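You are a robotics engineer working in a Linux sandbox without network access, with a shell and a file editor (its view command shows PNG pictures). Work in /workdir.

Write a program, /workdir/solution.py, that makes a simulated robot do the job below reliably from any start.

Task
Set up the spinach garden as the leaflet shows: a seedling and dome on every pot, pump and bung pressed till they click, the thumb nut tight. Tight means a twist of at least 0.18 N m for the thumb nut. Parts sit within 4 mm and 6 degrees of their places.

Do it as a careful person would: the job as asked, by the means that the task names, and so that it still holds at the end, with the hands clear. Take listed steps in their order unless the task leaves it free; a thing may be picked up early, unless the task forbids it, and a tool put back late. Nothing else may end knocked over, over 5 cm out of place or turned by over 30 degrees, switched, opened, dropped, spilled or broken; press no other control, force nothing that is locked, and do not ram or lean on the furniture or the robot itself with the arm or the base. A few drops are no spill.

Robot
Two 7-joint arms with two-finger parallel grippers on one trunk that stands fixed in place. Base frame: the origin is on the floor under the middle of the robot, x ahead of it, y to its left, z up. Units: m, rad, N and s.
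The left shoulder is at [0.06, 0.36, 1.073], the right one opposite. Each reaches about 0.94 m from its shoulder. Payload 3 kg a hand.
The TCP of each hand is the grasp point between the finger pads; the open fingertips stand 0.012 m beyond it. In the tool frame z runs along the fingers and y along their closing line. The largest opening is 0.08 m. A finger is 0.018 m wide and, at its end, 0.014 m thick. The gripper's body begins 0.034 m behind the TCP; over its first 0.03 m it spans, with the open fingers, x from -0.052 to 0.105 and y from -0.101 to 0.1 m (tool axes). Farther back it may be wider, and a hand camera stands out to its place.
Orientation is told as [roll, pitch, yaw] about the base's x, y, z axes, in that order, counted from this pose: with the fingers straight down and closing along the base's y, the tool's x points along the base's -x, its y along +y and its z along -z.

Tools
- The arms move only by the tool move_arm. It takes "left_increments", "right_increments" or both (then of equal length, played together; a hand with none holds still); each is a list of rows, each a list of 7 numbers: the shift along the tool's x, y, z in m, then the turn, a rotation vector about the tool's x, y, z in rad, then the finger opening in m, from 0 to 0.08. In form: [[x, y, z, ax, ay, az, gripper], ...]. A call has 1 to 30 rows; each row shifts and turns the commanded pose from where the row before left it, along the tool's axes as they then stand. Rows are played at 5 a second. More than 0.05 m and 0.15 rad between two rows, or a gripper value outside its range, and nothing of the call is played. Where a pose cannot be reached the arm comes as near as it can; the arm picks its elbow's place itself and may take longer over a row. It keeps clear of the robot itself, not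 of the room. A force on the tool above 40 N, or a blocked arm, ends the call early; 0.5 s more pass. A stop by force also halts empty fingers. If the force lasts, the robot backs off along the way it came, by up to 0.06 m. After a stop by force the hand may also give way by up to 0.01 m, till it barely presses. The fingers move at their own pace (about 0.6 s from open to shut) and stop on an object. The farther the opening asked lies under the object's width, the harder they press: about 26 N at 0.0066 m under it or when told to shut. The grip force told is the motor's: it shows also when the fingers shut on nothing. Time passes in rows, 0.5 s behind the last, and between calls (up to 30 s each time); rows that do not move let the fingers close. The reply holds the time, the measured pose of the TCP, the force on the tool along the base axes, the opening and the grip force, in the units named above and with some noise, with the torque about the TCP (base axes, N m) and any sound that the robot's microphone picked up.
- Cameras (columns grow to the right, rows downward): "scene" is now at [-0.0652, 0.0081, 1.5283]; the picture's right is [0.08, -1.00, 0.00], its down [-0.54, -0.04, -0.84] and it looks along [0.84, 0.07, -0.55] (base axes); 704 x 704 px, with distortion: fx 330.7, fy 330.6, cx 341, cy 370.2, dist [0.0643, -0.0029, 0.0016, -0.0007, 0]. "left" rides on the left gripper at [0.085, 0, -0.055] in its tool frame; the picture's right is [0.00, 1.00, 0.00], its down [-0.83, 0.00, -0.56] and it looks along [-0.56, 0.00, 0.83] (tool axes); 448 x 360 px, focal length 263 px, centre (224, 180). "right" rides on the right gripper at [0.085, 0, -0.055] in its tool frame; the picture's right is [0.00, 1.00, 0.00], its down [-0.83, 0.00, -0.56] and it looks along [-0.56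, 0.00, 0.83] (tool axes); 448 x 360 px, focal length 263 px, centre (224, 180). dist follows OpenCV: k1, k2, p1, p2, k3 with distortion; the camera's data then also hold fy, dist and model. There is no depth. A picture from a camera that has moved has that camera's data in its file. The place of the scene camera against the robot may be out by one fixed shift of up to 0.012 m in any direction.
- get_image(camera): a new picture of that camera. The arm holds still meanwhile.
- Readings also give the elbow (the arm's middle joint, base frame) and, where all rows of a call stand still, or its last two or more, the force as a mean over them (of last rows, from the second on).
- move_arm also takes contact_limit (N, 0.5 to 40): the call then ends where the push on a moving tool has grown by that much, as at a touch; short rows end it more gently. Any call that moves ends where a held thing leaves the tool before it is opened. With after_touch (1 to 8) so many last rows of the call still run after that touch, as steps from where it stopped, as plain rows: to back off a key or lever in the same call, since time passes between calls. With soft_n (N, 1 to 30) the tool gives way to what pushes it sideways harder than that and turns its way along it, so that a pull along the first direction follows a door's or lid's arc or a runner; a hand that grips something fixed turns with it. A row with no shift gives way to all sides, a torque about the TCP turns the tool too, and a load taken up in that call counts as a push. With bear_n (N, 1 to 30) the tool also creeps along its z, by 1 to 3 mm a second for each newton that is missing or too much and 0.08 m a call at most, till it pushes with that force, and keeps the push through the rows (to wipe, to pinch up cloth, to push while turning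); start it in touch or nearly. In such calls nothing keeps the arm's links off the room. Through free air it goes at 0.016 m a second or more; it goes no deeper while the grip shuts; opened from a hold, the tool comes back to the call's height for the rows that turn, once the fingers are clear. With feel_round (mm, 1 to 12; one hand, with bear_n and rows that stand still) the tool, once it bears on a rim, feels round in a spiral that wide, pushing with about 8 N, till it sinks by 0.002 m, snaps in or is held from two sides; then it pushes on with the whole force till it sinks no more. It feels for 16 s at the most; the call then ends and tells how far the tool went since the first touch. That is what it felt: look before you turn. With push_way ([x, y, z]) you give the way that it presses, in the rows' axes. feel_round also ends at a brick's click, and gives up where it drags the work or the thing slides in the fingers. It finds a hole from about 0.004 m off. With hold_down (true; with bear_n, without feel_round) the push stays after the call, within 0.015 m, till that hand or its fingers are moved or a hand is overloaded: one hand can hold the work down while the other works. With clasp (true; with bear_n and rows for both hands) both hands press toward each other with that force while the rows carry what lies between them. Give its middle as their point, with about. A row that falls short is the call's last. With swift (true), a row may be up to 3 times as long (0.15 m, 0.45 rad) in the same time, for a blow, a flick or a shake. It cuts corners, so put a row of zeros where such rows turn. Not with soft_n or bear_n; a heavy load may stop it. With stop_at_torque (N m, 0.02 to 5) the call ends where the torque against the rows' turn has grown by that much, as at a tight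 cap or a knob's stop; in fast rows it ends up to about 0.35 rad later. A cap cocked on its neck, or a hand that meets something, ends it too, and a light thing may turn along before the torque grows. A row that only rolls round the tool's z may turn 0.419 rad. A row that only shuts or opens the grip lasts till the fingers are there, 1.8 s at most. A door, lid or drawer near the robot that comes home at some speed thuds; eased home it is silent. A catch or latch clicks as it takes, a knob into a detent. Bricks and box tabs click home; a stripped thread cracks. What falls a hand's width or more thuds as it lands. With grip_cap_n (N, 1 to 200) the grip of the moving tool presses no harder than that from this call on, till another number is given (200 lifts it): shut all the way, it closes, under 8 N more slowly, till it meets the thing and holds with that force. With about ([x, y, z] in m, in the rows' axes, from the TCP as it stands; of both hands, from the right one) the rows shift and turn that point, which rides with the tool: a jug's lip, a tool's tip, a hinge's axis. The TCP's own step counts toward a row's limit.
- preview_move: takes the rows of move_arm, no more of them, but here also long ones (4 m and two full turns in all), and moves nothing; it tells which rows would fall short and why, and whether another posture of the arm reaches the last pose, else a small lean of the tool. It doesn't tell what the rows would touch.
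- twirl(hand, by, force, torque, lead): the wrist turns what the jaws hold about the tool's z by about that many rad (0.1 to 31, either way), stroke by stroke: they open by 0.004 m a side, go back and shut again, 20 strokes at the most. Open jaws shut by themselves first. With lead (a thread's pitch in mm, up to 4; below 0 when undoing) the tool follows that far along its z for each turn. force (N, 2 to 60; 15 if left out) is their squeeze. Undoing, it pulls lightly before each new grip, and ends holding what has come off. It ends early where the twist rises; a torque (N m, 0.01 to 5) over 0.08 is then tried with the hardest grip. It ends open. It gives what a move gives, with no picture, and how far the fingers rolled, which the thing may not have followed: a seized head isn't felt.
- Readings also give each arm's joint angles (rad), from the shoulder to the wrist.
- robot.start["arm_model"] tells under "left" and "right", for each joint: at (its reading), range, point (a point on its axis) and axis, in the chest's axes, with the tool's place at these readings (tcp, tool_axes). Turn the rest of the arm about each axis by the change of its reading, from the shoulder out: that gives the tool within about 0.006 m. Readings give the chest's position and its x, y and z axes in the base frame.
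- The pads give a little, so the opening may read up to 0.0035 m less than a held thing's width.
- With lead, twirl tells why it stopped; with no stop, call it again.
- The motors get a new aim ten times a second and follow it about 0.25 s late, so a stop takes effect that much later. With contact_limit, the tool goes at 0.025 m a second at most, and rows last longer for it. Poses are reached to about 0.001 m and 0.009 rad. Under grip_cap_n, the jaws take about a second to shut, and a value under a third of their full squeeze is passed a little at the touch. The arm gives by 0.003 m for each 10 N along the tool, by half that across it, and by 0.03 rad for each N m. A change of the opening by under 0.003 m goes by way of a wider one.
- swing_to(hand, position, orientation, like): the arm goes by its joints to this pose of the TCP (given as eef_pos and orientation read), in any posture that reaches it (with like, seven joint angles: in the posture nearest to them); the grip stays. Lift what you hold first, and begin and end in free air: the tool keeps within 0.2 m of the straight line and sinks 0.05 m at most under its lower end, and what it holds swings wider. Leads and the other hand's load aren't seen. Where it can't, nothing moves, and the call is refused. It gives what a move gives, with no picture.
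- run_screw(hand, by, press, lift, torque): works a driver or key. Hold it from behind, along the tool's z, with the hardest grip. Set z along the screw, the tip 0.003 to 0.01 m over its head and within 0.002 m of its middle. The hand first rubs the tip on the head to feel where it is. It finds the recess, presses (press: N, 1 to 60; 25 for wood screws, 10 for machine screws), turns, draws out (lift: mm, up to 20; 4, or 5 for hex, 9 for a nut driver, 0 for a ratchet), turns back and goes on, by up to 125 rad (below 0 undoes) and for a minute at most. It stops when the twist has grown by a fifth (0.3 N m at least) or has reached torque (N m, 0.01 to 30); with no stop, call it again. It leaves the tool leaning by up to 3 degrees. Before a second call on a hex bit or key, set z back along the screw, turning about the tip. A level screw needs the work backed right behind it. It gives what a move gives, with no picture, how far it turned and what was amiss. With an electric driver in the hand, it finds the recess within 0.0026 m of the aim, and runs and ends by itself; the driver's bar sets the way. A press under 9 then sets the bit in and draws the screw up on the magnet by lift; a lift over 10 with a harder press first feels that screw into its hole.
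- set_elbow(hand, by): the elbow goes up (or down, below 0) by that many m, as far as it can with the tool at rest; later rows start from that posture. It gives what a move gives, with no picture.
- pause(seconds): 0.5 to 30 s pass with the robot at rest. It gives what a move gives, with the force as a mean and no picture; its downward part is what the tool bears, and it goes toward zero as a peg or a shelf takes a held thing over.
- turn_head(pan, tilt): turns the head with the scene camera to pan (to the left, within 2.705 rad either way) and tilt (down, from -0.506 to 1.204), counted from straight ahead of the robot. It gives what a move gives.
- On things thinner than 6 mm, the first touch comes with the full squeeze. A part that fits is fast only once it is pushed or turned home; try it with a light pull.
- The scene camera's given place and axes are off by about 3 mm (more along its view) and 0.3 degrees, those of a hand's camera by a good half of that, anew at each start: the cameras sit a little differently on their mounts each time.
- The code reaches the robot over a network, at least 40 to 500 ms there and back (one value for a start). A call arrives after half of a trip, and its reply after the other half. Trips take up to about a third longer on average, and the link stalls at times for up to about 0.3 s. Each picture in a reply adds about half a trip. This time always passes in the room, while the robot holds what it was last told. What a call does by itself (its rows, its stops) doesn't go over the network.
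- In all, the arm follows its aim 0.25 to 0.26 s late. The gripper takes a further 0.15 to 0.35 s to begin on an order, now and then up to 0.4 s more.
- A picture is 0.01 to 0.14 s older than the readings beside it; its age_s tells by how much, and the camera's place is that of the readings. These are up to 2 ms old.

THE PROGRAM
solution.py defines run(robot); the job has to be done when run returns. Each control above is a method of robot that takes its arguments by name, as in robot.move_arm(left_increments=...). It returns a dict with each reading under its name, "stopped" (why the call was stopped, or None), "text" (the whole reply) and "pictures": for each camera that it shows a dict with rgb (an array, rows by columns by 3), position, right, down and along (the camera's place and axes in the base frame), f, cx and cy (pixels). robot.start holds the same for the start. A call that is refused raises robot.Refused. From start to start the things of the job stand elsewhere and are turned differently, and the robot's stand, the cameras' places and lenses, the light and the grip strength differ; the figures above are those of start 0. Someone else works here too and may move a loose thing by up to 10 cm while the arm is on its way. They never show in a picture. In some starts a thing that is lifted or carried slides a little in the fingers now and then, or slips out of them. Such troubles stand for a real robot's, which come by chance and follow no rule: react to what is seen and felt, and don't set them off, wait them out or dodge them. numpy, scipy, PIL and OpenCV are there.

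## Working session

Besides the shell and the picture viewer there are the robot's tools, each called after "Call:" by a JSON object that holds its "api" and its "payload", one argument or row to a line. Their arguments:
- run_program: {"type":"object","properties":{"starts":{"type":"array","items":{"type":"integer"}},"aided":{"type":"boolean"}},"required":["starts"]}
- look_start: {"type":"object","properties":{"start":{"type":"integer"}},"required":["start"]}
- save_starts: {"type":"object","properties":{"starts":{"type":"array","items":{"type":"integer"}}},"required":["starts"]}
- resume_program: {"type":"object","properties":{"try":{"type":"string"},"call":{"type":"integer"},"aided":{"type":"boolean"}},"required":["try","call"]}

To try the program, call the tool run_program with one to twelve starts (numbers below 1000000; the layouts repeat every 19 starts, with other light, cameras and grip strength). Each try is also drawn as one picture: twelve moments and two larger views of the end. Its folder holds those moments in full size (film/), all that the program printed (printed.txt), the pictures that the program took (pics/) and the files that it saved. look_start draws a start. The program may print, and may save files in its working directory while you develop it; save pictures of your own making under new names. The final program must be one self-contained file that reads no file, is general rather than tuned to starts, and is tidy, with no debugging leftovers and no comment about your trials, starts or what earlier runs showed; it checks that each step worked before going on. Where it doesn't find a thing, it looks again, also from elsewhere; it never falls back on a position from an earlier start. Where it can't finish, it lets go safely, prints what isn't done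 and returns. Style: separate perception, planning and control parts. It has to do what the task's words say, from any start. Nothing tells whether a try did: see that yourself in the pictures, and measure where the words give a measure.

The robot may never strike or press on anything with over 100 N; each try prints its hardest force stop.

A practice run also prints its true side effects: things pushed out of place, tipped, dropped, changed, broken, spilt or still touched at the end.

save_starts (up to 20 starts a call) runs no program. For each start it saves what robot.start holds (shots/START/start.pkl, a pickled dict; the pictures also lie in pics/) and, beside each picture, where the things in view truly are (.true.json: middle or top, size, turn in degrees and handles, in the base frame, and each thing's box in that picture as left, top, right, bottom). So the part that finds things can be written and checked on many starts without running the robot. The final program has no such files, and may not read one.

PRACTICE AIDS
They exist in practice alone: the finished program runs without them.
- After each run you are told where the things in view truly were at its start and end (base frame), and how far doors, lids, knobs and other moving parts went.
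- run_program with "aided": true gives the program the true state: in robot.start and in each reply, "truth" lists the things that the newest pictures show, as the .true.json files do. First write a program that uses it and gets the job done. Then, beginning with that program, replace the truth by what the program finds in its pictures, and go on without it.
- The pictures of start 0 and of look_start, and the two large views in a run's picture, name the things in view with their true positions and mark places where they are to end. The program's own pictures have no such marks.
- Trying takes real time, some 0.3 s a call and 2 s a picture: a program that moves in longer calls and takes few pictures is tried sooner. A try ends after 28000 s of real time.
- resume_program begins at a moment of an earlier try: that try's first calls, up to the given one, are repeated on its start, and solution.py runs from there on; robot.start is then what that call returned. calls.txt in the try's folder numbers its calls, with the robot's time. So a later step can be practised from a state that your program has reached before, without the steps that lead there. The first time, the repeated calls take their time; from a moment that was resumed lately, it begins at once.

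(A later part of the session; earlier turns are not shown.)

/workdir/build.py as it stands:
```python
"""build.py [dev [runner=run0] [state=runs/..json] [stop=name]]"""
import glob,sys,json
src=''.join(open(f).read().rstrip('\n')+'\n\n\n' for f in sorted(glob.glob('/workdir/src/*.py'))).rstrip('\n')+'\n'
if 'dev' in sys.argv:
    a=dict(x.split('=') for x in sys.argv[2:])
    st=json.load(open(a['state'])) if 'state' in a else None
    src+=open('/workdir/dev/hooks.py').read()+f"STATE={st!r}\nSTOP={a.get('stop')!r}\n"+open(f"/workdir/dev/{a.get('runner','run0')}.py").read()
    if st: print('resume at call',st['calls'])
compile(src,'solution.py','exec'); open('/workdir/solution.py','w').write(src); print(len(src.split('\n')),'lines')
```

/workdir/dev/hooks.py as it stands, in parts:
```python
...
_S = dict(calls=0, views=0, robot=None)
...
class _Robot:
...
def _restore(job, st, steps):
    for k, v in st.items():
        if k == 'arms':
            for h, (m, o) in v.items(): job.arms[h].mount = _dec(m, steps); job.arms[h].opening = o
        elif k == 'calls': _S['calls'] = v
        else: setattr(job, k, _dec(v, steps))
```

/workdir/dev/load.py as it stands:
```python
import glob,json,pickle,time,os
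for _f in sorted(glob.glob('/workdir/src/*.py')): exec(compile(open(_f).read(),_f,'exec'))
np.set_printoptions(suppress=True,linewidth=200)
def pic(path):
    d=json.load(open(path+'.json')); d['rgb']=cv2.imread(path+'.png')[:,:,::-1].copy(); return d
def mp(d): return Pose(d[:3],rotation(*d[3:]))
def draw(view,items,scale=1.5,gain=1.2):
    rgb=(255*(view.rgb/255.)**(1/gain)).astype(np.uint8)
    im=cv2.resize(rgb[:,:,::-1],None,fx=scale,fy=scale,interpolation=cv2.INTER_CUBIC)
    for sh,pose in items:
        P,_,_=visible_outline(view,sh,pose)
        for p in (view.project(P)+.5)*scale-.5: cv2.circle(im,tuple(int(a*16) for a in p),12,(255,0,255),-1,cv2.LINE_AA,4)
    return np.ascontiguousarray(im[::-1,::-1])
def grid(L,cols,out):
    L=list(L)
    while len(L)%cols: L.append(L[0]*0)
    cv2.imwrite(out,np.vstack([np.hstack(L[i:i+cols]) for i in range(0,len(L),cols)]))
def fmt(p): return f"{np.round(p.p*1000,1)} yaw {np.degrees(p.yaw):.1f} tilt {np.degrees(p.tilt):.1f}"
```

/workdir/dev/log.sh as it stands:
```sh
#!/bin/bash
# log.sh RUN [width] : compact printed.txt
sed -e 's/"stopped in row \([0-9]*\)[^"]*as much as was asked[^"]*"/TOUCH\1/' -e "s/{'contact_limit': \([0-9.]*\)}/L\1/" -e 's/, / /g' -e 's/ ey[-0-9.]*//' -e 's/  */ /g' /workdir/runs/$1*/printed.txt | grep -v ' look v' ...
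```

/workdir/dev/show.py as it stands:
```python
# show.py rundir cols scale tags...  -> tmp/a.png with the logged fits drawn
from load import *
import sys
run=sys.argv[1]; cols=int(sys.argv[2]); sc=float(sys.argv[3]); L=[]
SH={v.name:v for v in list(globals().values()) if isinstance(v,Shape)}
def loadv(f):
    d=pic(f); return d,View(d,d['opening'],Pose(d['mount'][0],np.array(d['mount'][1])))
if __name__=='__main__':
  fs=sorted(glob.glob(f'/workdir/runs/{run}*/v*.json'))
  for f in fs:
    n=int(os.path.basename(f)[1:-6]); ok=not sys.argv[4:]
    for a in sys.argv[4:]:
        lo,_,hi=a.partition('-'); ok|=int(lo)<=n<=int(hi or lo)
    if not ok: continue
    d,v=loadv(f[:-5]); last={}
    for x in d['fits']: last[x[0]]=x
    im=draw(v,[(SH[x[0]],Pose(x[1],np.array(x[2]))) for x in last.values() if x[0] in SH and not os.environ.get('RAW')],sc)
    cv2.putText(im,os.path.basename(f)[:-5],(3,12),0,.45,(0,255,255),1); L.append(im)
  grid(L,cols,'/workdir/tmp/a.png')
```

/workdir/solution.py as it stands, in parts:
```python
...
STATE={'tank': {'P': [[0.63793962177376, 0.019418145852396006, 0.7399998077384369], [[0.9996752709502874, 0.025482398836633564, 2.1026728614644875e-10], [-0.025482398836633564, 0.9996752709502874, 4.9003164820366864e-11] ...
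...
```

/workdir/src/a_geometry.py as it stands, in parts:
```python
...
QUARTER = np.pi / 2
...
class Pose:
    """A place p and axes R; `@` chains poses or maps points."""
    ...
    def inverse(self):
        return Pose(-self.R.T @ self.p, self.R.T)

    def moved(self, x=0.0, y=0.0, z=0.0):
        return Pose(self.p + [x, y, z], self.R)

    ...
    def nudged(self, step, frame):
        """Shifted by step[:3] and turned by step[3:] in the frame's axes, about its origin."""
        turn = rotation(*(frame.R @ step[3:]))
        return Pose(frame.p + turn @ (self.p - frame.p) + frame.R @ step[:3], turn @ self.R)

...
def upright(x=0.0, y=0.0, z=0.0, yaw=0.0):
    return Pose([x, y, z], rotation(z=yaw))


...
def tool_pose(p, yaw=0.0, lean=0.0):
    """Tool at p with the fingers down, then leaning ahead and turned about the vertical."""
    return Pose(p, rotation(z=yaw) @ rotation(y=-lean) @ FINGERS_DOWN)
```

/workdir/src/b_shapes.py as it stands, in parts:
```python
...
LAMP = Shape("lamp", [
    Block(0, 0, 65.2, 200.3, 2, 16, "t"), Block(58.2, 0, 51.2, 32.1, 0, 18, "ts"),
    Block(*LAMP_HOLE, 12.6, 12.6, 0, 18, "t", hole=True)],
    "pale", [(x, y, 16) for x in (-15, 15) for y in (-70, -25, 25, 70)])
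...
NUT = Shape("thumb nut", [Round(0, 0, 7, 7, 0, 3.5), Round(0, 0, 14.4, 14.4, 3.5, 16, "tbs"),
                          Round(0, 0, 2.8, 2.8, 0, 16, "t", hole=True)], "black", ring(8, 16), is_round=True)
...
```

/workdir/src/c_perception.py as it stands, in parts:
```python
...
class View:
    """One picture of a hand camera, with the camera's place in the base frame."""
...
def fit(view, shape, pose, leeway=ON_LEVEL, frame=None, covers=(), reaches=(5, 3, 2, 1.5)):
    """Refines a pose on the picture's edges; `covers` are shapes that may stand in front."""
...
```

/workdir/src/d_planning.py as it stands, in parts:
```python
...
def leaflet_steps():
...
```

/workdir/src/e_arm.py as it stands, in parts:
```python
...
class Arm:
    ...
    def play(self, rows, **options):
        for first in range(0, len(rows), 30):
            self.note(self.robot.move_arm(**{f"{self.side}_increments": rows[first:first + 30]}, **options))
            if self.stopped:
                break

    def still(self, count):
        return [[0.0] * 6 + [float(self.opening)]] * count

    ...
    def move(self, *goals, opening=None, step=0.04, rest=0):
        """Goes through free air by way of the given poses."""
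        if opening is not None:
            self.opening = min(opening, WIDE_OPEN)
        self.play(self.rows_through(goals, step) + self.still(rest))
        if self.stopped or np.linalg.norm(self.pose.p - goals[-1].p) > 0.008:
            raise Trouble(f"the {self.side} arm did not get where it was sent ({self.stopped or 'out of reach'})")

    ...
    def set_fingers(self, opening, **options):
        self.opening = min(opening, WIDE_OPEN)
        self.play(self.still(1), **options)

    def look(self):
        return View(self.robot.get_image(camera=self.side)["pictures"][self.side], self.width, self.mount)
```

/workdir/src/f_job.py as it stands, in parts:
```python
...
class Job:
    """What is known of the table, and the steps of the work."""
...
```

```bash
cd /workdir && dev/log.sh 018 260 | head -60
```

```text
 #380 t698.9 r 7 {'stop_at_torque': 0.1} p[721.5 18.6 981.9] o[0.002 -0.007 -1.824] F[0.35 -0.51 -0.14] M[-0.06 0.03 0.03] w29.2/25.9 
 fit thumb nut: [720.9 17. 964.4] y0.0 t0.0 d[-1.9 -0.5 0.5] m0.65 v0.63
 #386 t710.5 r 14 {'stop_at_torque': 0.1} p[722.8 17.5 981.3] o[0.007 0.0 -1.805] F[0.34 0.49 -0.12] M[-0.03 -0.11 0.02] w29.3/25.9 
 fit thumb nut: [722.8 16.3 964. ] y0.0 t0.0 d[-0. -1.2 0.7] m0.71 v0.61
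 #392 t722.1 r 14 {'stop_at_torque': 0.1} p[723.0 17.3 980.5] o[0.004 0.005 -1.801] F[1.17 0.0 -0.07] M[-0.01 -0.26 0.04] w28.9/25.6 
 fit thumb nut: [722.6 16.2 963.2] y0.0 t0.0 d[-0.2 -1.3 0.7] m0.67 v0.61
 #398 t733.7 r 14 {'stop_at_torque': 0.1} p[723.2 17.8 980.8] o[0.007 0.007 -1.8] F[1.34 0.35 -0.19] M[0.03 -0.26 0.02] w28.4/25.7 
 fit thumb nut: [722.8 16.5 962.5] y-0.0 t0.0 d[ 0. -1. -0.3] m0.69 v0.62
 #404 t745.8 r 14 {'stop_at_torque': 0.1} p[722.8 17.7 979.9] o[0.007 0.0 -1.798] F[0.12 -0.08 0.02] M[-0.03 -0.04 0.02] w28.8/26.2 
 fit thumb nut: [722.8 16.7 962.4] y0.0 t0.0 d[-0. -0.8 0.5] m0.65 v0.61
 #410 t757.9 r 14 {'stop_at_torque': 0.1} p[723.0 16.7 979.2] o[0.002 0.002 -1.805] F[-0.22 0.5 -0.29] M[0.05 -0.04 0.0] w28.6/25.3 
 fit thumb nut: [723.7 19.3 964.3] y0.0 t0.0 d[0.9 1.8 3.1] m0.51 v0.59
 #416 t769.8 r 14 {'stop_at_torque': 0.1} p[723.1 17.2 979.6] o[0.006 0.005 -1.801] F[0.03 0.22 -0.05] M[0.0 -0.01 0.0] w29.0/26.3 
 fit thumb nut: [723.8 19.2 961.5] y0.0 t0.0 d[ 1. 1.7 -0.1] m0.63 v0.63
 #422 t782.6 r 14 {'stop_at_torque': 0.1} p[723.1 17.5 977.9] o[0.003 0.002 -1.8] F[0.46 0.58 -0.21] M[0.0 -0.12 -0.01] w29.1/25.7 
 fit thumb nut: [723.1 20.4 963.5] y0.0 t0.0 d[0.3 2.9 3.6] m0.41 v0.59
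 #428 t795.0 r 14 {'stop_at_torque': 0.1} p[722.5 18.0 978.5] o[0.003 0.002 -1.799] F[0.88 -0.22 0.52] M[0.01 -0.2 0.01] w28.9/25.7 
 fit thumb nut: [722.7 18.8 960.1] y0.0 t0.0 d[-0.1 1.3 -0.4] m0.68 v0.61
 #434 t807.2 r 14 {'stop_at_torque': 0.1} p[723.6 17.9 977.6] o[0.0 0.003 -1.794] F[0.95 0.58 0.08] M[0.04 -0.27 0.03] w28.7/25.7 
 fit thumb nut: [722.6 16.5 959.9] y-0.0 t0.0 d[-0.2 -1. 0.3] m0.71 v0.61
 #440 t820.4 r 14 {'stop_at_torque': 0.1} p[723.8 17.9 978.0] o[0.005 0.005 -1.803] F[-0.17 0.58 0.08] M[0.03 -0.05 0.03] w28.6/25.9 
 fit thumb nut: [723.1 16.4 959.3] y0.0 t0.0 d[ 0.3 -1.1 -0.7] m0.70 v0.62
 #446 t830.6 r 14 {'stop_at_torque': 0.1} p[723.3 16.6 977.0] o[0.0 -0.002 1.639] F[1.0 -0.9 1.1] M[-0.09 -0.08 -0.13] w28.4/26.4 ['stopped in row 2 (right hand): the torque grew by the amount asked; the commanded pose is now the measured one']
 fit thumb nut: [723.2 18.6 958.8] y0.0 t0.0 d[ 0.4 1.1 -0.2] m0.69 v0.59
== y (after call 447)
 #448 t832.8 r 4 p[722.9 16.8 977.0] o[-0.002 -0.005 1.595] F[-0.49 -0.73 0.27] M[-0.12 -0.03 0.05] w28.6/25.6 
 #449 t834.4 r 4 p[723.2 16.9 977.0] o[0.0 -0.004 1.552] F[2.31 -0.98 -0.11] M[-0.08 -0.04 0.17] w28.6/26.2 
 #450 t836.1 r 4 p[722.9 16.7 977.0] o[-0.002 -0.005 1.503] F[2.79 -0.49 0.07] M[-0.02 -0.01 0.21] w28.6/26.2 
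 #451 t837.7 r 4 p[723.5 16.4 976.9] o[0.002 -0.007 1.451] F[2.13 -0.99 0.1] M[0.05 0.06 0.2] w28.6/25.5 
 #452 t839.4 r 4 p[723.2 16.4 976.9] o[0.002 -0.007 1.403] F[2.39 -1.55 -0.08] M[0.03 -0.04 0.26] w28.6/25.7 
 #453 t841.0 r 4 p[723.1 16.5 976.9] o[0.002 -0.007 1.356] F[2.83 -1.38 -0.07] M[-0.02 0.0 0.28] w28.6/26.2 
 #454 t842.7 r 4 p[723.6 16.7 976.9] o[0.003 -0.005 1.306] F[1.6 -1.87 0.21] M[0.01 0.06 0.31] w28.6/26.3 
 #455 t844.3 r 4 p[723.1 16.7 976.9] o[0.002 -0.007 1.26] F[2.85 -1.85 -0.1] M[0.0 -0.04 0.35] w28.6/26.4 
 #456 t846.0 r 4 p[723.0 16.6 976.9] o[0.0 -0.009 1.208] F[3.26 -1.15 -0.27] M[-0.02 -0.03 0.36] w28.6/26.1 
 #457 t847.6 r 4 p[723.1 16.7 976.9] o[0.004 -0.003 1.156] F[1.92 -2.81 0.11] M[-0.03 0.0 0.43] w28.6/26.1 
 #458 t849.2 r 4 p[722.8 16.8 976.9] o[0.002 -0.005 1.11] F[3.31 -1.23 -0.11] M[-0.04 -0.02 0.43] w28.7/26.2 
 #459 t850.9 r 4 p[722.9 16.8 976.9] o[0.002 -0.004 1.054] F[3.38 -0.5 -0.25] M[-0.02 -0.15 0.31] w29.1/26.2 
 #460 t852.6 r 4 p[722.9 17.1 976.9] o[0.0 -0.003 1.009] F[3.43 -0.38 0.25] M[-0.03 -0.04 0.33] w28.8/25.7 
 #461 t854.2 r 4 p[723.3 17.3 976.9] o[0.004 -0.002 0.953] F[2.08 -0.12 -0.4] M[0.01 -0.01 0.27] w28.9/25.8 
 fit thumb nut: [723.8 17.7 958.6] y-0.0 t0.0 d[ 1. 0.2 -0.3] m0.72 v0.62
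```

```bash
cd /workdir
cat > dev/run6.py <<'E'
def truth(r,*names):
    for t in r.get('truth',[]) if isinstance(r.get('truth'),list) else r.get('truth',{}).get('things',[]):
        if any(n in t['name'] for n in names): print('   TRUE',t['name'],t['centre'],t['yaw'],t['tilt'])
def run(robot):
    job = Job(_Robot(robot)); steps = leaflet_steps()
    try:
        _restore(job, STATE, steps)
        L,R=job.arms['left'],job.arms['right']
        def roll(a,step=.4,**o):
            n=int(np.ceil(abs(a)/step)); R.play([[0,0,0,0,0,a/n,R.opening]]*n+R.still(2),**o)
        def tr(): truth(robot.get_image(camera='right'),'lamp','nut','tank'); _S['calls']+=1
        tr()
        for k in range(4): roll(.1,step=.05)
        R.play(R.still(4)); tr(); R.look()
        for k in range(5): roll(-.025,step=.025); tr()
        R.set_fingers(.044); tr(); R.look()
        R.move(R.pose.moved(z=.05)); R.move(tool_pose(R.pose.p,0)); tr(); R.look()
        R.move(tool_pose(R.pose.p+(0,0,.08),0),opening=.08); tr(); R.look()
        R.move(tool_pose((.69,-.16,1.12),QUARTER)); tr(); R.look()
        R.move(tool_pose((.60,-.05,1.08),0,.3)); tr(); R.look()
    except Exception: print(_tb.format_exc())
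E
python3 build.py dev runner=run6 state=runs/018_start0/state_y.json
```

```text
resume at call 447
970 lines
```

Call:
{"api": "resume_program", "payload": {
  "try": "018_start0",
  "call": 447,
  "aided": true
}}

```text
start 0: the program ran to its end; ended at 870 s after 34 calls; force stops 0; side effects: none; picture: runs/019_start0/film.png
truly, at the start (base frame, m): garden tank middle [0.835, 0.024, 0.778], turned -96.0 degrees; planting deck middle [0.667, 0.342, 0.77], turned -95.0 degrees; net pot middle [0.609, -0.169, 0.77], turned -91.0 degrees; spinach seedling middle [0.676, -0.17, 0.781], turned -91.0 degrees; seedling dome middle [0.744, -0.171, 0.773], turned -91.0 degrees; net pot middle [0.608, -0.236, 0.77], turned -91.0 degrees; spinach seedling middle [0.675, -0.238, 0.781], turned -91.0 degrees; seedling dome middle [0.743, -0.239, 0.773], turned -91.0 degrees; net pot middle [0.606, -0.304, 0.77], turned -91.0 degrees; spinach seedling middle [0.673, -0.306, 0.781], turned -91.0 degrees; seedling dome middle [0.741, -0.307, 0.773], turned -91.0 degrees; net pot middle [0.605, -0.372, 0.77], turned -91.0 degrees; spinach seedling middle [0.672, -0.374, 0.781], turned -91.0 degrees; seedling dome middle [0.74, -0.375, 0.773], turned -91.0 degrees; level stick middle [0.812, -0.172, 0.781], turned -91.0 degrees; lamp post middle [0.877, -0.275, 0.85], turned -91.0 degrees
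truly, at the end (base frame, m): garden tank middle [0.653, 0.02, 0.778], turned -91.0 degrees; planting deck middle [0.638, 0.02, 0.82], turned -91.0 degrees; net pot middle [0.656, -0.064, 0.804], turned -92.0 degrees; spinach seedling middle [0.657, -0.063, 0.819], turned -91.0 degrees; seedling dome middle [0.658, -0.008, 0.842], turned -91.0 degrees; net pot middle [0.657, -0.008, 0.804], turned -92.0 degrees; spinach seedling middle [0.657, -0.008, 0.819], turned -92.0 degrees; seedling dome middle [0.659, 0.047, 0.842], turned -92.0 degrees; net pot middle [0.659, 0.048, 0.804], turned -91.0 degrees; spinach seedling middle [0.658, 0.048, 0.819], turned -91.0 degrees; seedling dome middle [0.657, -0.064, 0.842], turned -91.0 degrees; net pot middle [0.66, 0.104, 0.804], turned -92.0 degrees; spinach seedling middle [0.66, 0.104, 0.819], turned -91.0 degrees; seedling dome middle [0.659, 0.105, 0.842], turned -92.0 degrees; level stick middle [0.602, 0.096, 0.797], turned -87.0 degrees; lamp post middle [0.723, 0.018, 0.868], turned -91.0 degrees
E lamp post [0.724, 0.018, 0.868] -93.0 0
  #458 t844.4 r 3  p[723.1, 16.9, 977.0] o[0.0, -0.007, 1.291] F[-0.11, -0.22, 0.13] M[0.05, -0.09, 0.01] w28.3/25.9 ey-0.19 
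   TRUE garden tank [0.653, 0.02, 0.778] -91.0 0
   TRUE lamp post [0.724, 0.018, 0.868] -92.0 0
  #460 t846.3 r 3  p[722.8, 17.4, 976.8] o[-0.002, -0.005, 1.318] F[0.34, -0.55, 0.07] M[-0.07, -0.08, 0.01] w28.3/26.1 ey-0.19 
   TRUE garden tank [0.653, 0.02, 0.778] -91.0 0
   TRUE lamp post [0.724, 0.019, 0.868] -91.0 1
  #462 t848.3 r 3  p[723.3, 17.3, 976.8] o[0.0, -0.002, 1.34] F[1.86, -0.47, 0.13] M[-0.06, -0.18, -0.12] w28.3/25.9 ey-0.19 
   TRUE garden tank [0.653, 0.02, 0.778] -91.0 0
   TRUE lamp post [0.724, 0.018, 0.868] -89.0 0
  #464 t850.2 r 3  p[723.1, 17.0, 977.0] o[0.002, -0.002, 1.36] F[1.22, -0.8, -0.22] M[-0.01, 0.05, -0.22] w28.3/26.0 ey-0.19 
   TRUE garden tank [0.653, 0.02, 0.778] -91.0 0
   TRUE lamp post [0.724, 0.018, 0.868] -89.0 0
  #466 t852.2 r 1  p[722.6, 18.1, 977.5] o[0.002, -0.002, 1.37] F[1.04, -0.46, -0.47] M[-0.04, 0.03, 0.02] w43.5/0.1 ey-0.19 
   TRUE garden tank [0.653, 0.02, 0.778] -91.0 0
   TRUE lamp post [0.723, 0.018, 0.868] -91.0 1
  #468 look v468r tool-reading [ 0.08 -0.37 -0.54] [-1.2  0.7 -1.8]
  #469 t854.7 r 2  p[722.3, 16.7, 1027.1] o[0.002, -0.002, 1.368] F[0.0, 1.1, 0.4] M[-0.01, 0.01, 0.02] w43.5/0.0 ey-0.19 
  #470 t857.5 r 10  p[723.3, 16.9, 1026.7] o[0.005, 0.0, 0.0] F[1.3, -0.8, 0.3] M[0.05, 0.03, 0.02] w43.5/0.1 ey-0.18 
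   TRUE garden tank [0.653, 0.02, 0.778] -91.0 0
   TRUE lamp post [0.723, 0.018, 0.868] -91.0 1
  #472 look v472r tool-reading [-0.26  0.35 -0.4 ] [-0.2  1.2  3.3]
  #473 t860.3 r 3  p[723.4, 17.1, 1108.0] o[-0.003, 0.002, 0.003] F[0.6, 0.0, -1.1] M[0.02, 0.0, 0.0] w79.5/0.0 ey-0.20 
   TRUE garden tank [0.653, 0.02, 0.778] -91.0 0
   TRUE lamp post [0.723, 0.018, 0.868] -91.0 1
  #475 look v475r tool-reading [-0.28  0.23 -0.63] [-1.1  3.1  0. ]
  #476 t864.6 r 12  p[689.8, -159.8, 1119.2] o[-0.002, -0.004, 1.574] F[-0.6, -0.6, -1.2] M[0.01, 0.0, 0.0] w79.5/0.1 ey-0.27 
   TRUE garden tank [0.653, 0.02, 0.778] -91.0 0
   TRUE lamp post [0.723, 0.018, 0.868] -91.0 1
  #478 look v478r tool-reading [-0.01 -0.1  -0.46] [-2.3  1.3 -5. ]
  #479 t868.9 r 12  p[600.0, -50.8, 1080.3] o[-0.005, -0.3, -0.011] F[0.0, 0.5, -0.3] M[0.01, 0.0, 0.01] w79.5/0.1 ey-0.29 
   TRUE garden tank [0.653, 0.02, 0.778] -91.0 0
   TRUE lamp post [0.723, 0.018, 0.868] -91.0 1
  #481 look v481r tool-reading [-0.12  0.08 -0.33] [0.3 0.4 8.4]
```

```bash
cd /workdir && dev/log.sh 019 200 | head -60; cd dev; python3 show.py 019 3 1.2
```

```text
 TRUE garden tank [0.653 0.02 0.778] -91.0 0
 TRUE lamp post [0.724 0.018 0.868] -89.0 0
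 #449 t833.3 r 4 p[723.2 17.2 977.1] o[0.0 -0.004 1.546] F[1.43 -0.93 -0.03] M[0.03 0.08 0.19] w28.3/25.8 
 #450 t834.9 r 4 p[723.3 17.3 977.0] o[0.0 -0.003 1.449] F[1.65 -1.77 0.59] M[-0.08 0.06 0.23] w28.3/25.9 
 #451 t836.6 r 4 p[723.0 16.7 977.0] o[0.0 -0.007 1.356] F[3.06 -1.0 0.26] M[0.02 0.09 0.31] w28.3/25.5 
 #452 t838.2 r 4 p[723.6 16.9 977.0] o[0.003 -0.005 1.258] F[1.6 -1.95 0.15] M[-0.02 0.03 0.36] w28.3/25.8 
 #453 t839.9 r 4 p[723.4 16.8 977.0] o[0.004 -0.005 1.255] F[1.6 -1.98 0.43] M[0.03 -0.05 0.28] w28.3/26.2 
 TRUE garden tank [0.653 0.02 0.778] -91.0 0
 TRUE lamp post [0.724 0.018 0.868] -94.0 0
 #456 t842.4 r 3 p[723.1 16.9 977.0] o[0.002 -0.007 1.271] F[0.03 -0.23 0.34] M[-0.01 -0.04 0.02] w28.3/25.7 
 TRUE garden tank [0.653 0.02 0.778] -91.0 0
 TRUE lamp post [0.724 0.018 0.868] -93.0 0
 #458 t844.4 r 3 p[723.1 16.9 977.0] o[0.0 -0.007 1.291] F[-0.11 -0.22 0.13] M[0.05 -0.09 0.01] w28.3/25.9 
 TRUE garden tank [0.653 0.02 0.778] -91.0 0
 TRUE lamp post [0.724 0.018 0.868] -92.0 0
 #460 t846.3 r 3 p[722.8 17.4 976.8] o[-0.002 -0.005 1.318] F[0.34 -0.55 0.07] M[-0.07 -0.08 0.01] w28.3/26.1 
 TRUE garden tank [0.653 0.02 0.778] -91.0 0
 TRUE lamp post [0.724 0.019 0.868] -91.0 1
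 #462 t848.3 r 3 p[723.3 17.3 976.8] o[0.0 -0.002 1.34] F[1.86 -0.47 0.13] M[-0.06 -0.18 -0.12] w28.3/25.9 
 TRUE garden tank [0.653 0.02 0.778] -91.0 0
 TRUE lamp post [0.724 0.018 0.868] -89.0 0
 #464 t850.2 r 3 p[723.1 17.0 977.0] o[0.002 -0.002 1.36] F[1.22 -0.8 -0.22] M[-0.01 0.05 -0.22] w28.3/26.0 
 TRUE garden tank [0.653 0.02 0.778] -91.0 0
 TRUE lamp post [0.724 0.018 0.868] -89.0 0
 #466 t852.2 r 1 p[722.6 18.1 977.5] o[0.002 -0.002 1.37] F[1.04 -0.46 -0.47] M[-0.04 0.03 0.02] w43.5/0.1 
 TRUE garden tank [0.653 0.02 0.778] -91.0 0
 TRUE lamp post [0.723 0.018 0.868] -91.0 1
 #469 t854.7 r 2 p[722.3 16.7 1027.1] o[0.002 -0.002 1.368] F[0.0 1.1 0.4] M[-0.01 0.01 0.02] w43.5/0.0 
 #470 t857.5 r 10 p[723.3 16.9 1026.7] o[0.005 0.0 0.0] F[1.3 -0.8 0.3] M[0.05 0.03 0.02] w43.5/0.1 
 TRUE garden tank [0.653 0.02 0.778] -91.0 0
 TRUE lamp post [0.723 0.018 0.868] -91.0 1
 #473 t860.3 r 3 p[723.4 17.1 1108.0] o[-0.003 0.002 0.003] F[0.6 0.0 -1.1] M[0.02 0.0 0.0] w79.5/0.0 
 TRUE garden tank [0.653 0.02 0.778] -91.0 0
 TRUE lamp post [0.723 0.018 0.868] -91.0 1
 #476 t864.6 r 12 p[689.8 -159.8 1119.2] o[-0.002 -0.004 1.574] F[-0.6 -0.6 -1.2] M[0.01 0.0 0.0] w79.5/0.1 
 TRUE garden tank [0.653 0.02 0.778] -91.0 0
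 TRUE lamp post [0.723 0.018 0.868] -91.0 1
 #479 t868.9 r 12 p[600.0 -50.8 1080.3] o[-0.005 -0.3 -0.011] F[0.0 0.5 -0.3] M[0.01 0.0 0.01] w79.5/0.1 
 TRUE garden tank [0.653 0.02 0.778] -91.0 0
 TRUE lamp post [0.723 0.018 0.868] -91.0 1
```

View /workdir/tmp/a.png

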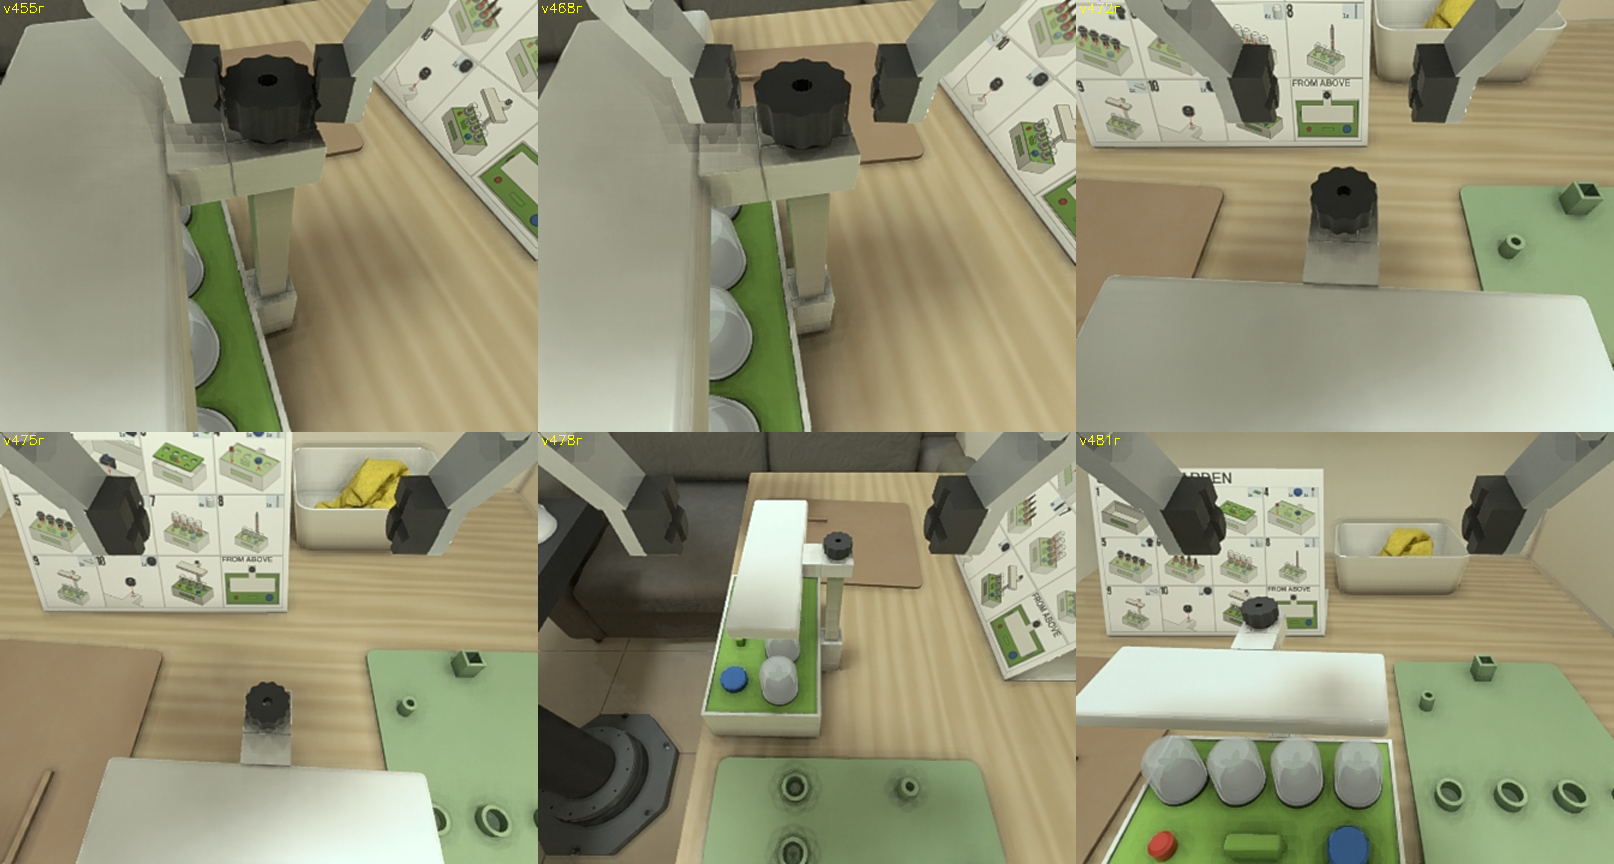

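```bash
cd /workdir/dev && cat eng.py | head -70; echo ------; head -30 f5.py
```

```text
import numpy as np, cv2, json
from scipy.spatial.transform import Rotation as Rot
from scipy.ndimage import map_coordinates
def rotv(v): return Rot.from_rotvec(v).as_matrix()
def rz(a): return rotv([0,0,a])
CAM_AX=np.array([[0,1,0],[-.8277,0,-.5612],[-.5612,0,.8277]])
class View:
    def __init__(s,path,mount=None):
        d=json.load(open(path+'.json')); s.name=path
        s.rgb=cv2.imread(path+'.png')[:,:,::-1].copy()
        s.pos0=np.array(d['position']); A=np.array([d['right'],d['down'],d['along']])
        u,_,vt=np.linalg.svd(A); s.ax0=u@vt
        s.f,s.cx,s.cy=d['f'],d['cx'],d['cy']; s.d=d
        g=s.rgb.astype(np.float32)
        s.img=cv2.GaussianBlur(g,(0,0),.7)
        s.set(np.zeros(6) if mount is None else mount)
        s.mask=np.ones(s.rgb.shape[:2],np.uint8)
        P=np.array([[448,360],[448,300],[385,262],[375,250],[320,250],[318,300],[325,330],[365,335],[390,360]])
        cv2.fillPoly(s.mask,[P,np.c_[448-P[:,0],P[:,1]]],0)
    def set(s,m):
        s.pos=s.pos0+s.ax0.T@m[:3]; s.ax=rotv(m[3:]).T@s.ax0
    def proj(s,P):
        Q=(P-s.pos)@s.ax.T
        return Q[...,:2]/Q[...,2:]*s.f+[s.cx-.5,s.cy-.5]
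    def ray(s,u,v): return s.ax.T@np.array([(u+.5-s.cx)/s.f,(v+.5-s.cy)/s.f,1])
    def onz(s,u,v,z):
        r=s.ray(u,v); return s.pos+r*(z-s.pos[2])/r[2]
def seg(a,b,sp=.002):
    a=np.array(a,float);b=np.array(b,float);L=np.linalg.norm(b-a)
    n=int(np.clip(L/sp+.123,3,40)); t=(np.arange(n)+.8)/(n+.6)
    return a+t[:,None]*(b-a),np.tile((b-a)/L,(n,1))
class Box:
    def __init__(s,x,y,sx,sy,z0,z1,e='tbs',hole=False,solid=True):
        s.c=np.array([x,y,(z0+z1)/2]); s.h=np.array([sx,sy,z1-z0])/2; s.e=e; s.hole=hole; s.solid=solid
    def inside(s,P,m): return (np.abs(P-s.c)<s.h-m).all(-1)
    def edges(s,eye):
        C=np.array([[1,1],[1,-1],[-1,-1],[-1,1],[1,1]]); out=[]
        for i in range(4):
            for k,z in(('t',1),('b',-1)):
                if k in s.e: out.append(seg(s.c+s.h*[*C[i],z],s.c+s.h*[*C[i+1],z]))
            if 's' in s.e: out.append(seg(s.c+s.h*[*C[i],-1],s.c+s.h*[*C[i],1]))
        return out
class Cone:
    def __init__(s,x,y,r0,r1,z0,z1,e='tbs',hole=False,solid=True):
        s.c=np.array([x,y]); s.r0,s.r1,s.z0,s.z1=r0,r1,z0,z1; s.e=e; s.hole=hole; s.solid=solid
    def inside(s,P,m):
        t=(P[...,2]-s.z0)/(s.z1-s.z0)
        return (P[...,2]>s.z0+m)&(P[...,2]<s.z1-m)&(np.hypot(P[...,0]-s.c[0],P[...,1]-s.c[1])<s.r0+t*(s.r1-s.r0)-m)
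    def edges(s,eye):
        out=[]
        for k,r,z in(('t',s.r1,s.z1),('b',s.r0,s.z0)):
            if k in s.e:
                n=int(np.clip(r*6.28/.002+.123,16,48)); a=np.arange(n)*2*np.pi/n
                out.append((np.c_[s.c[0]+r*np.cos(a),s.c[1]+r*np.sin(a),np.full(n,z)],np.c_[-np.sin(a),np.cos(a),0*a]))
        if 's' in s.e:
            d=eye[:2]-s.c; re=s.r0+(eye[2]-s.z0)*(s.r1-s.r0)/(s.z1-s.z0); b=np.arccos(np.clip(re/np.linalg.norm(d),-1,1))
            for a in np.arctan2(d[1],d[0])+np.array([b,-b]):
                u=np.array([np.cos(a),np.sin(a)]); out.append(seg([*(s.c+u*s.r0),s.z0],[*(s.c+u*s.r1),s.z1]))
        return out
def edges(prims,eye):
    E=[e for p in prims for e in p.edges(eye)]
    return np.vstack([e[0] for e in E]),np.vstack([e[1] for e in E])
STEPS=np.r_[np.arange(.0008,.02,.0008),np.arange(.02,.2,.002)]
def filled(prims,Q,m):
    ins=np.zeros(Q.shape[:-1],bool)
    for p in prims:
        if p.hole: ins&=~p.inside(Q,-m)
        elif p.solid: ins|=p.inside(Q,m)
    return ins
def visible(prims,P,eye):
------
from eng import *
import pickle
CAMP=np.array([.085,0,-.0558]); CAMA=np.array([[0,1,0],[-.8269,0,-.5624],[-.5624,0,.8269]])
def mk(path,m):
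    v=View(path); v.pos0=CAMP; v.ax0=CAMA; v.set(m); return v
ml=pickle.load(open('left.pkl','rb'))[1]; mr=pickle.load(open('right.pkl','rb'))[1]
v=mk('../runs/003_start0/L12',ml)
px=[(330,253),(359,253),(378,290.5),(360,319.5),(337.5,319),(331,302)]; xs=[.009,.009,.009,-.009,-.009,-.009]
P0=[]
for (u,w),x in zip(px,xs):
    r=v.ray(u,w); P0.append(v.pos+r*(x-v.pos[0])/r[0])
P0=np.array(P0)
def pts(P,side):
    E=[seg(P[i]*[1,side,1],P[i+1]*[1,side,1],1) for i in range(5)]
    t=np.linspace(.15,.85,10)[:,None]
    return np.vstack([(P[i]+t*(P[i+1]-P[i]))*[1,side,1] for i in range(5)]),np.repeat([e[1][0] for e in E],10,0)
for h,m in(('L',ml),('R',mr)):
  V=[mk(f'../runs/003_start0/{h}{i:02d}',m) for i in range(14)]
  for v in V: v.img=cv2.GaussianBlur(v.rgb.astype(np.float32),(0,0),.7)
  for side in(1,-1):
    W,T=pts(P0,side); res=[]
    for v in V:
        uv=v.proj(W); t=v.proj(W+1e-4*T)-uv; t/=np.linalg.norm(t,axis=1)[:,None]; n=np.c_[-t[:,1],t[:,0]]*side
        res.append(search(v,uv,n,3)[0])
    print(h,side,np.round(np.median(np.array(res).reshape(14,5,10).transpose(1,0,2).reshape(5,-1),1),2))
print(np.round(P0*1000,2))
res=np.array([np.mean(x) for x in zip([-0.35,-1.15,0.28,-0.27,-0.6],[-0.25,-1.14,0.19,-0.4,-0.48],[0.09,-1.57,-0.9,-1.05,-0.17],[0.53,-0.85,0.06,-1.29,-1.03])])
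v=mk('../runs/003_start0/L12',ml)
U=v.proj(P0); lines=[]
for i in range(5):
```

```bash
cd /workdir/dev && cat > t6.py <<'E'
from load import *
def loadv(f):
    d=pic(f); return d,View(d,d['opening'],Pose(d['mount'][0],np.array(d['mount'][1])))
tank=upright(.6379,.0194,.74,np.radians(-1.5)); seat=tank@upright(.019,0,.2014); piv=tank@upright(.087,0,.2194)
L=[]
for n in ('472r','475r','478r','481r'):
    d,v=loadv('../runs/019_start0/v'+n)
    g=seat.nudged(np.array([-.003,0,0,0,-.014,-.04]),piv)
    s=fit(v,LAMP,g,np.array([.005,.005,.0005,.01,.01,.05]),piv,covers=[(NUT,piv)],reaches=(6,4,3,2,1.5))
    print(n,fmt(s.pose),s.match,(tank.inverse()@s.pose).p*1000)
    L.append(draw(v,[(LAMP,s.pose)],1.8))
grid(L,2,'../tmp/a.png')
E
python3 t6.py
```

```text
472r [653.9  20.8 939.3] yaw -2.8 tilt 1.2 0.848739504814148 [ 15.98899525   1.81683789 199.27217617]
475r [654.1  20.4 939.3] yaw -2.7 tilt 1.3 0.887417197227478 [ 16.12770232   1.41478064 199.32385435]
478r [654.6  21.1 940.2] yaw -3.3 tilt 0.9 0.8341708779335022 [ 16.65232382   2.13516396 200.17222433]
481r [654.2  20.4 939.5] yaw -2.8 tilt 1.0 0.8947956562042236 [ 16.27953632   1.47065109 199.51926601]
```

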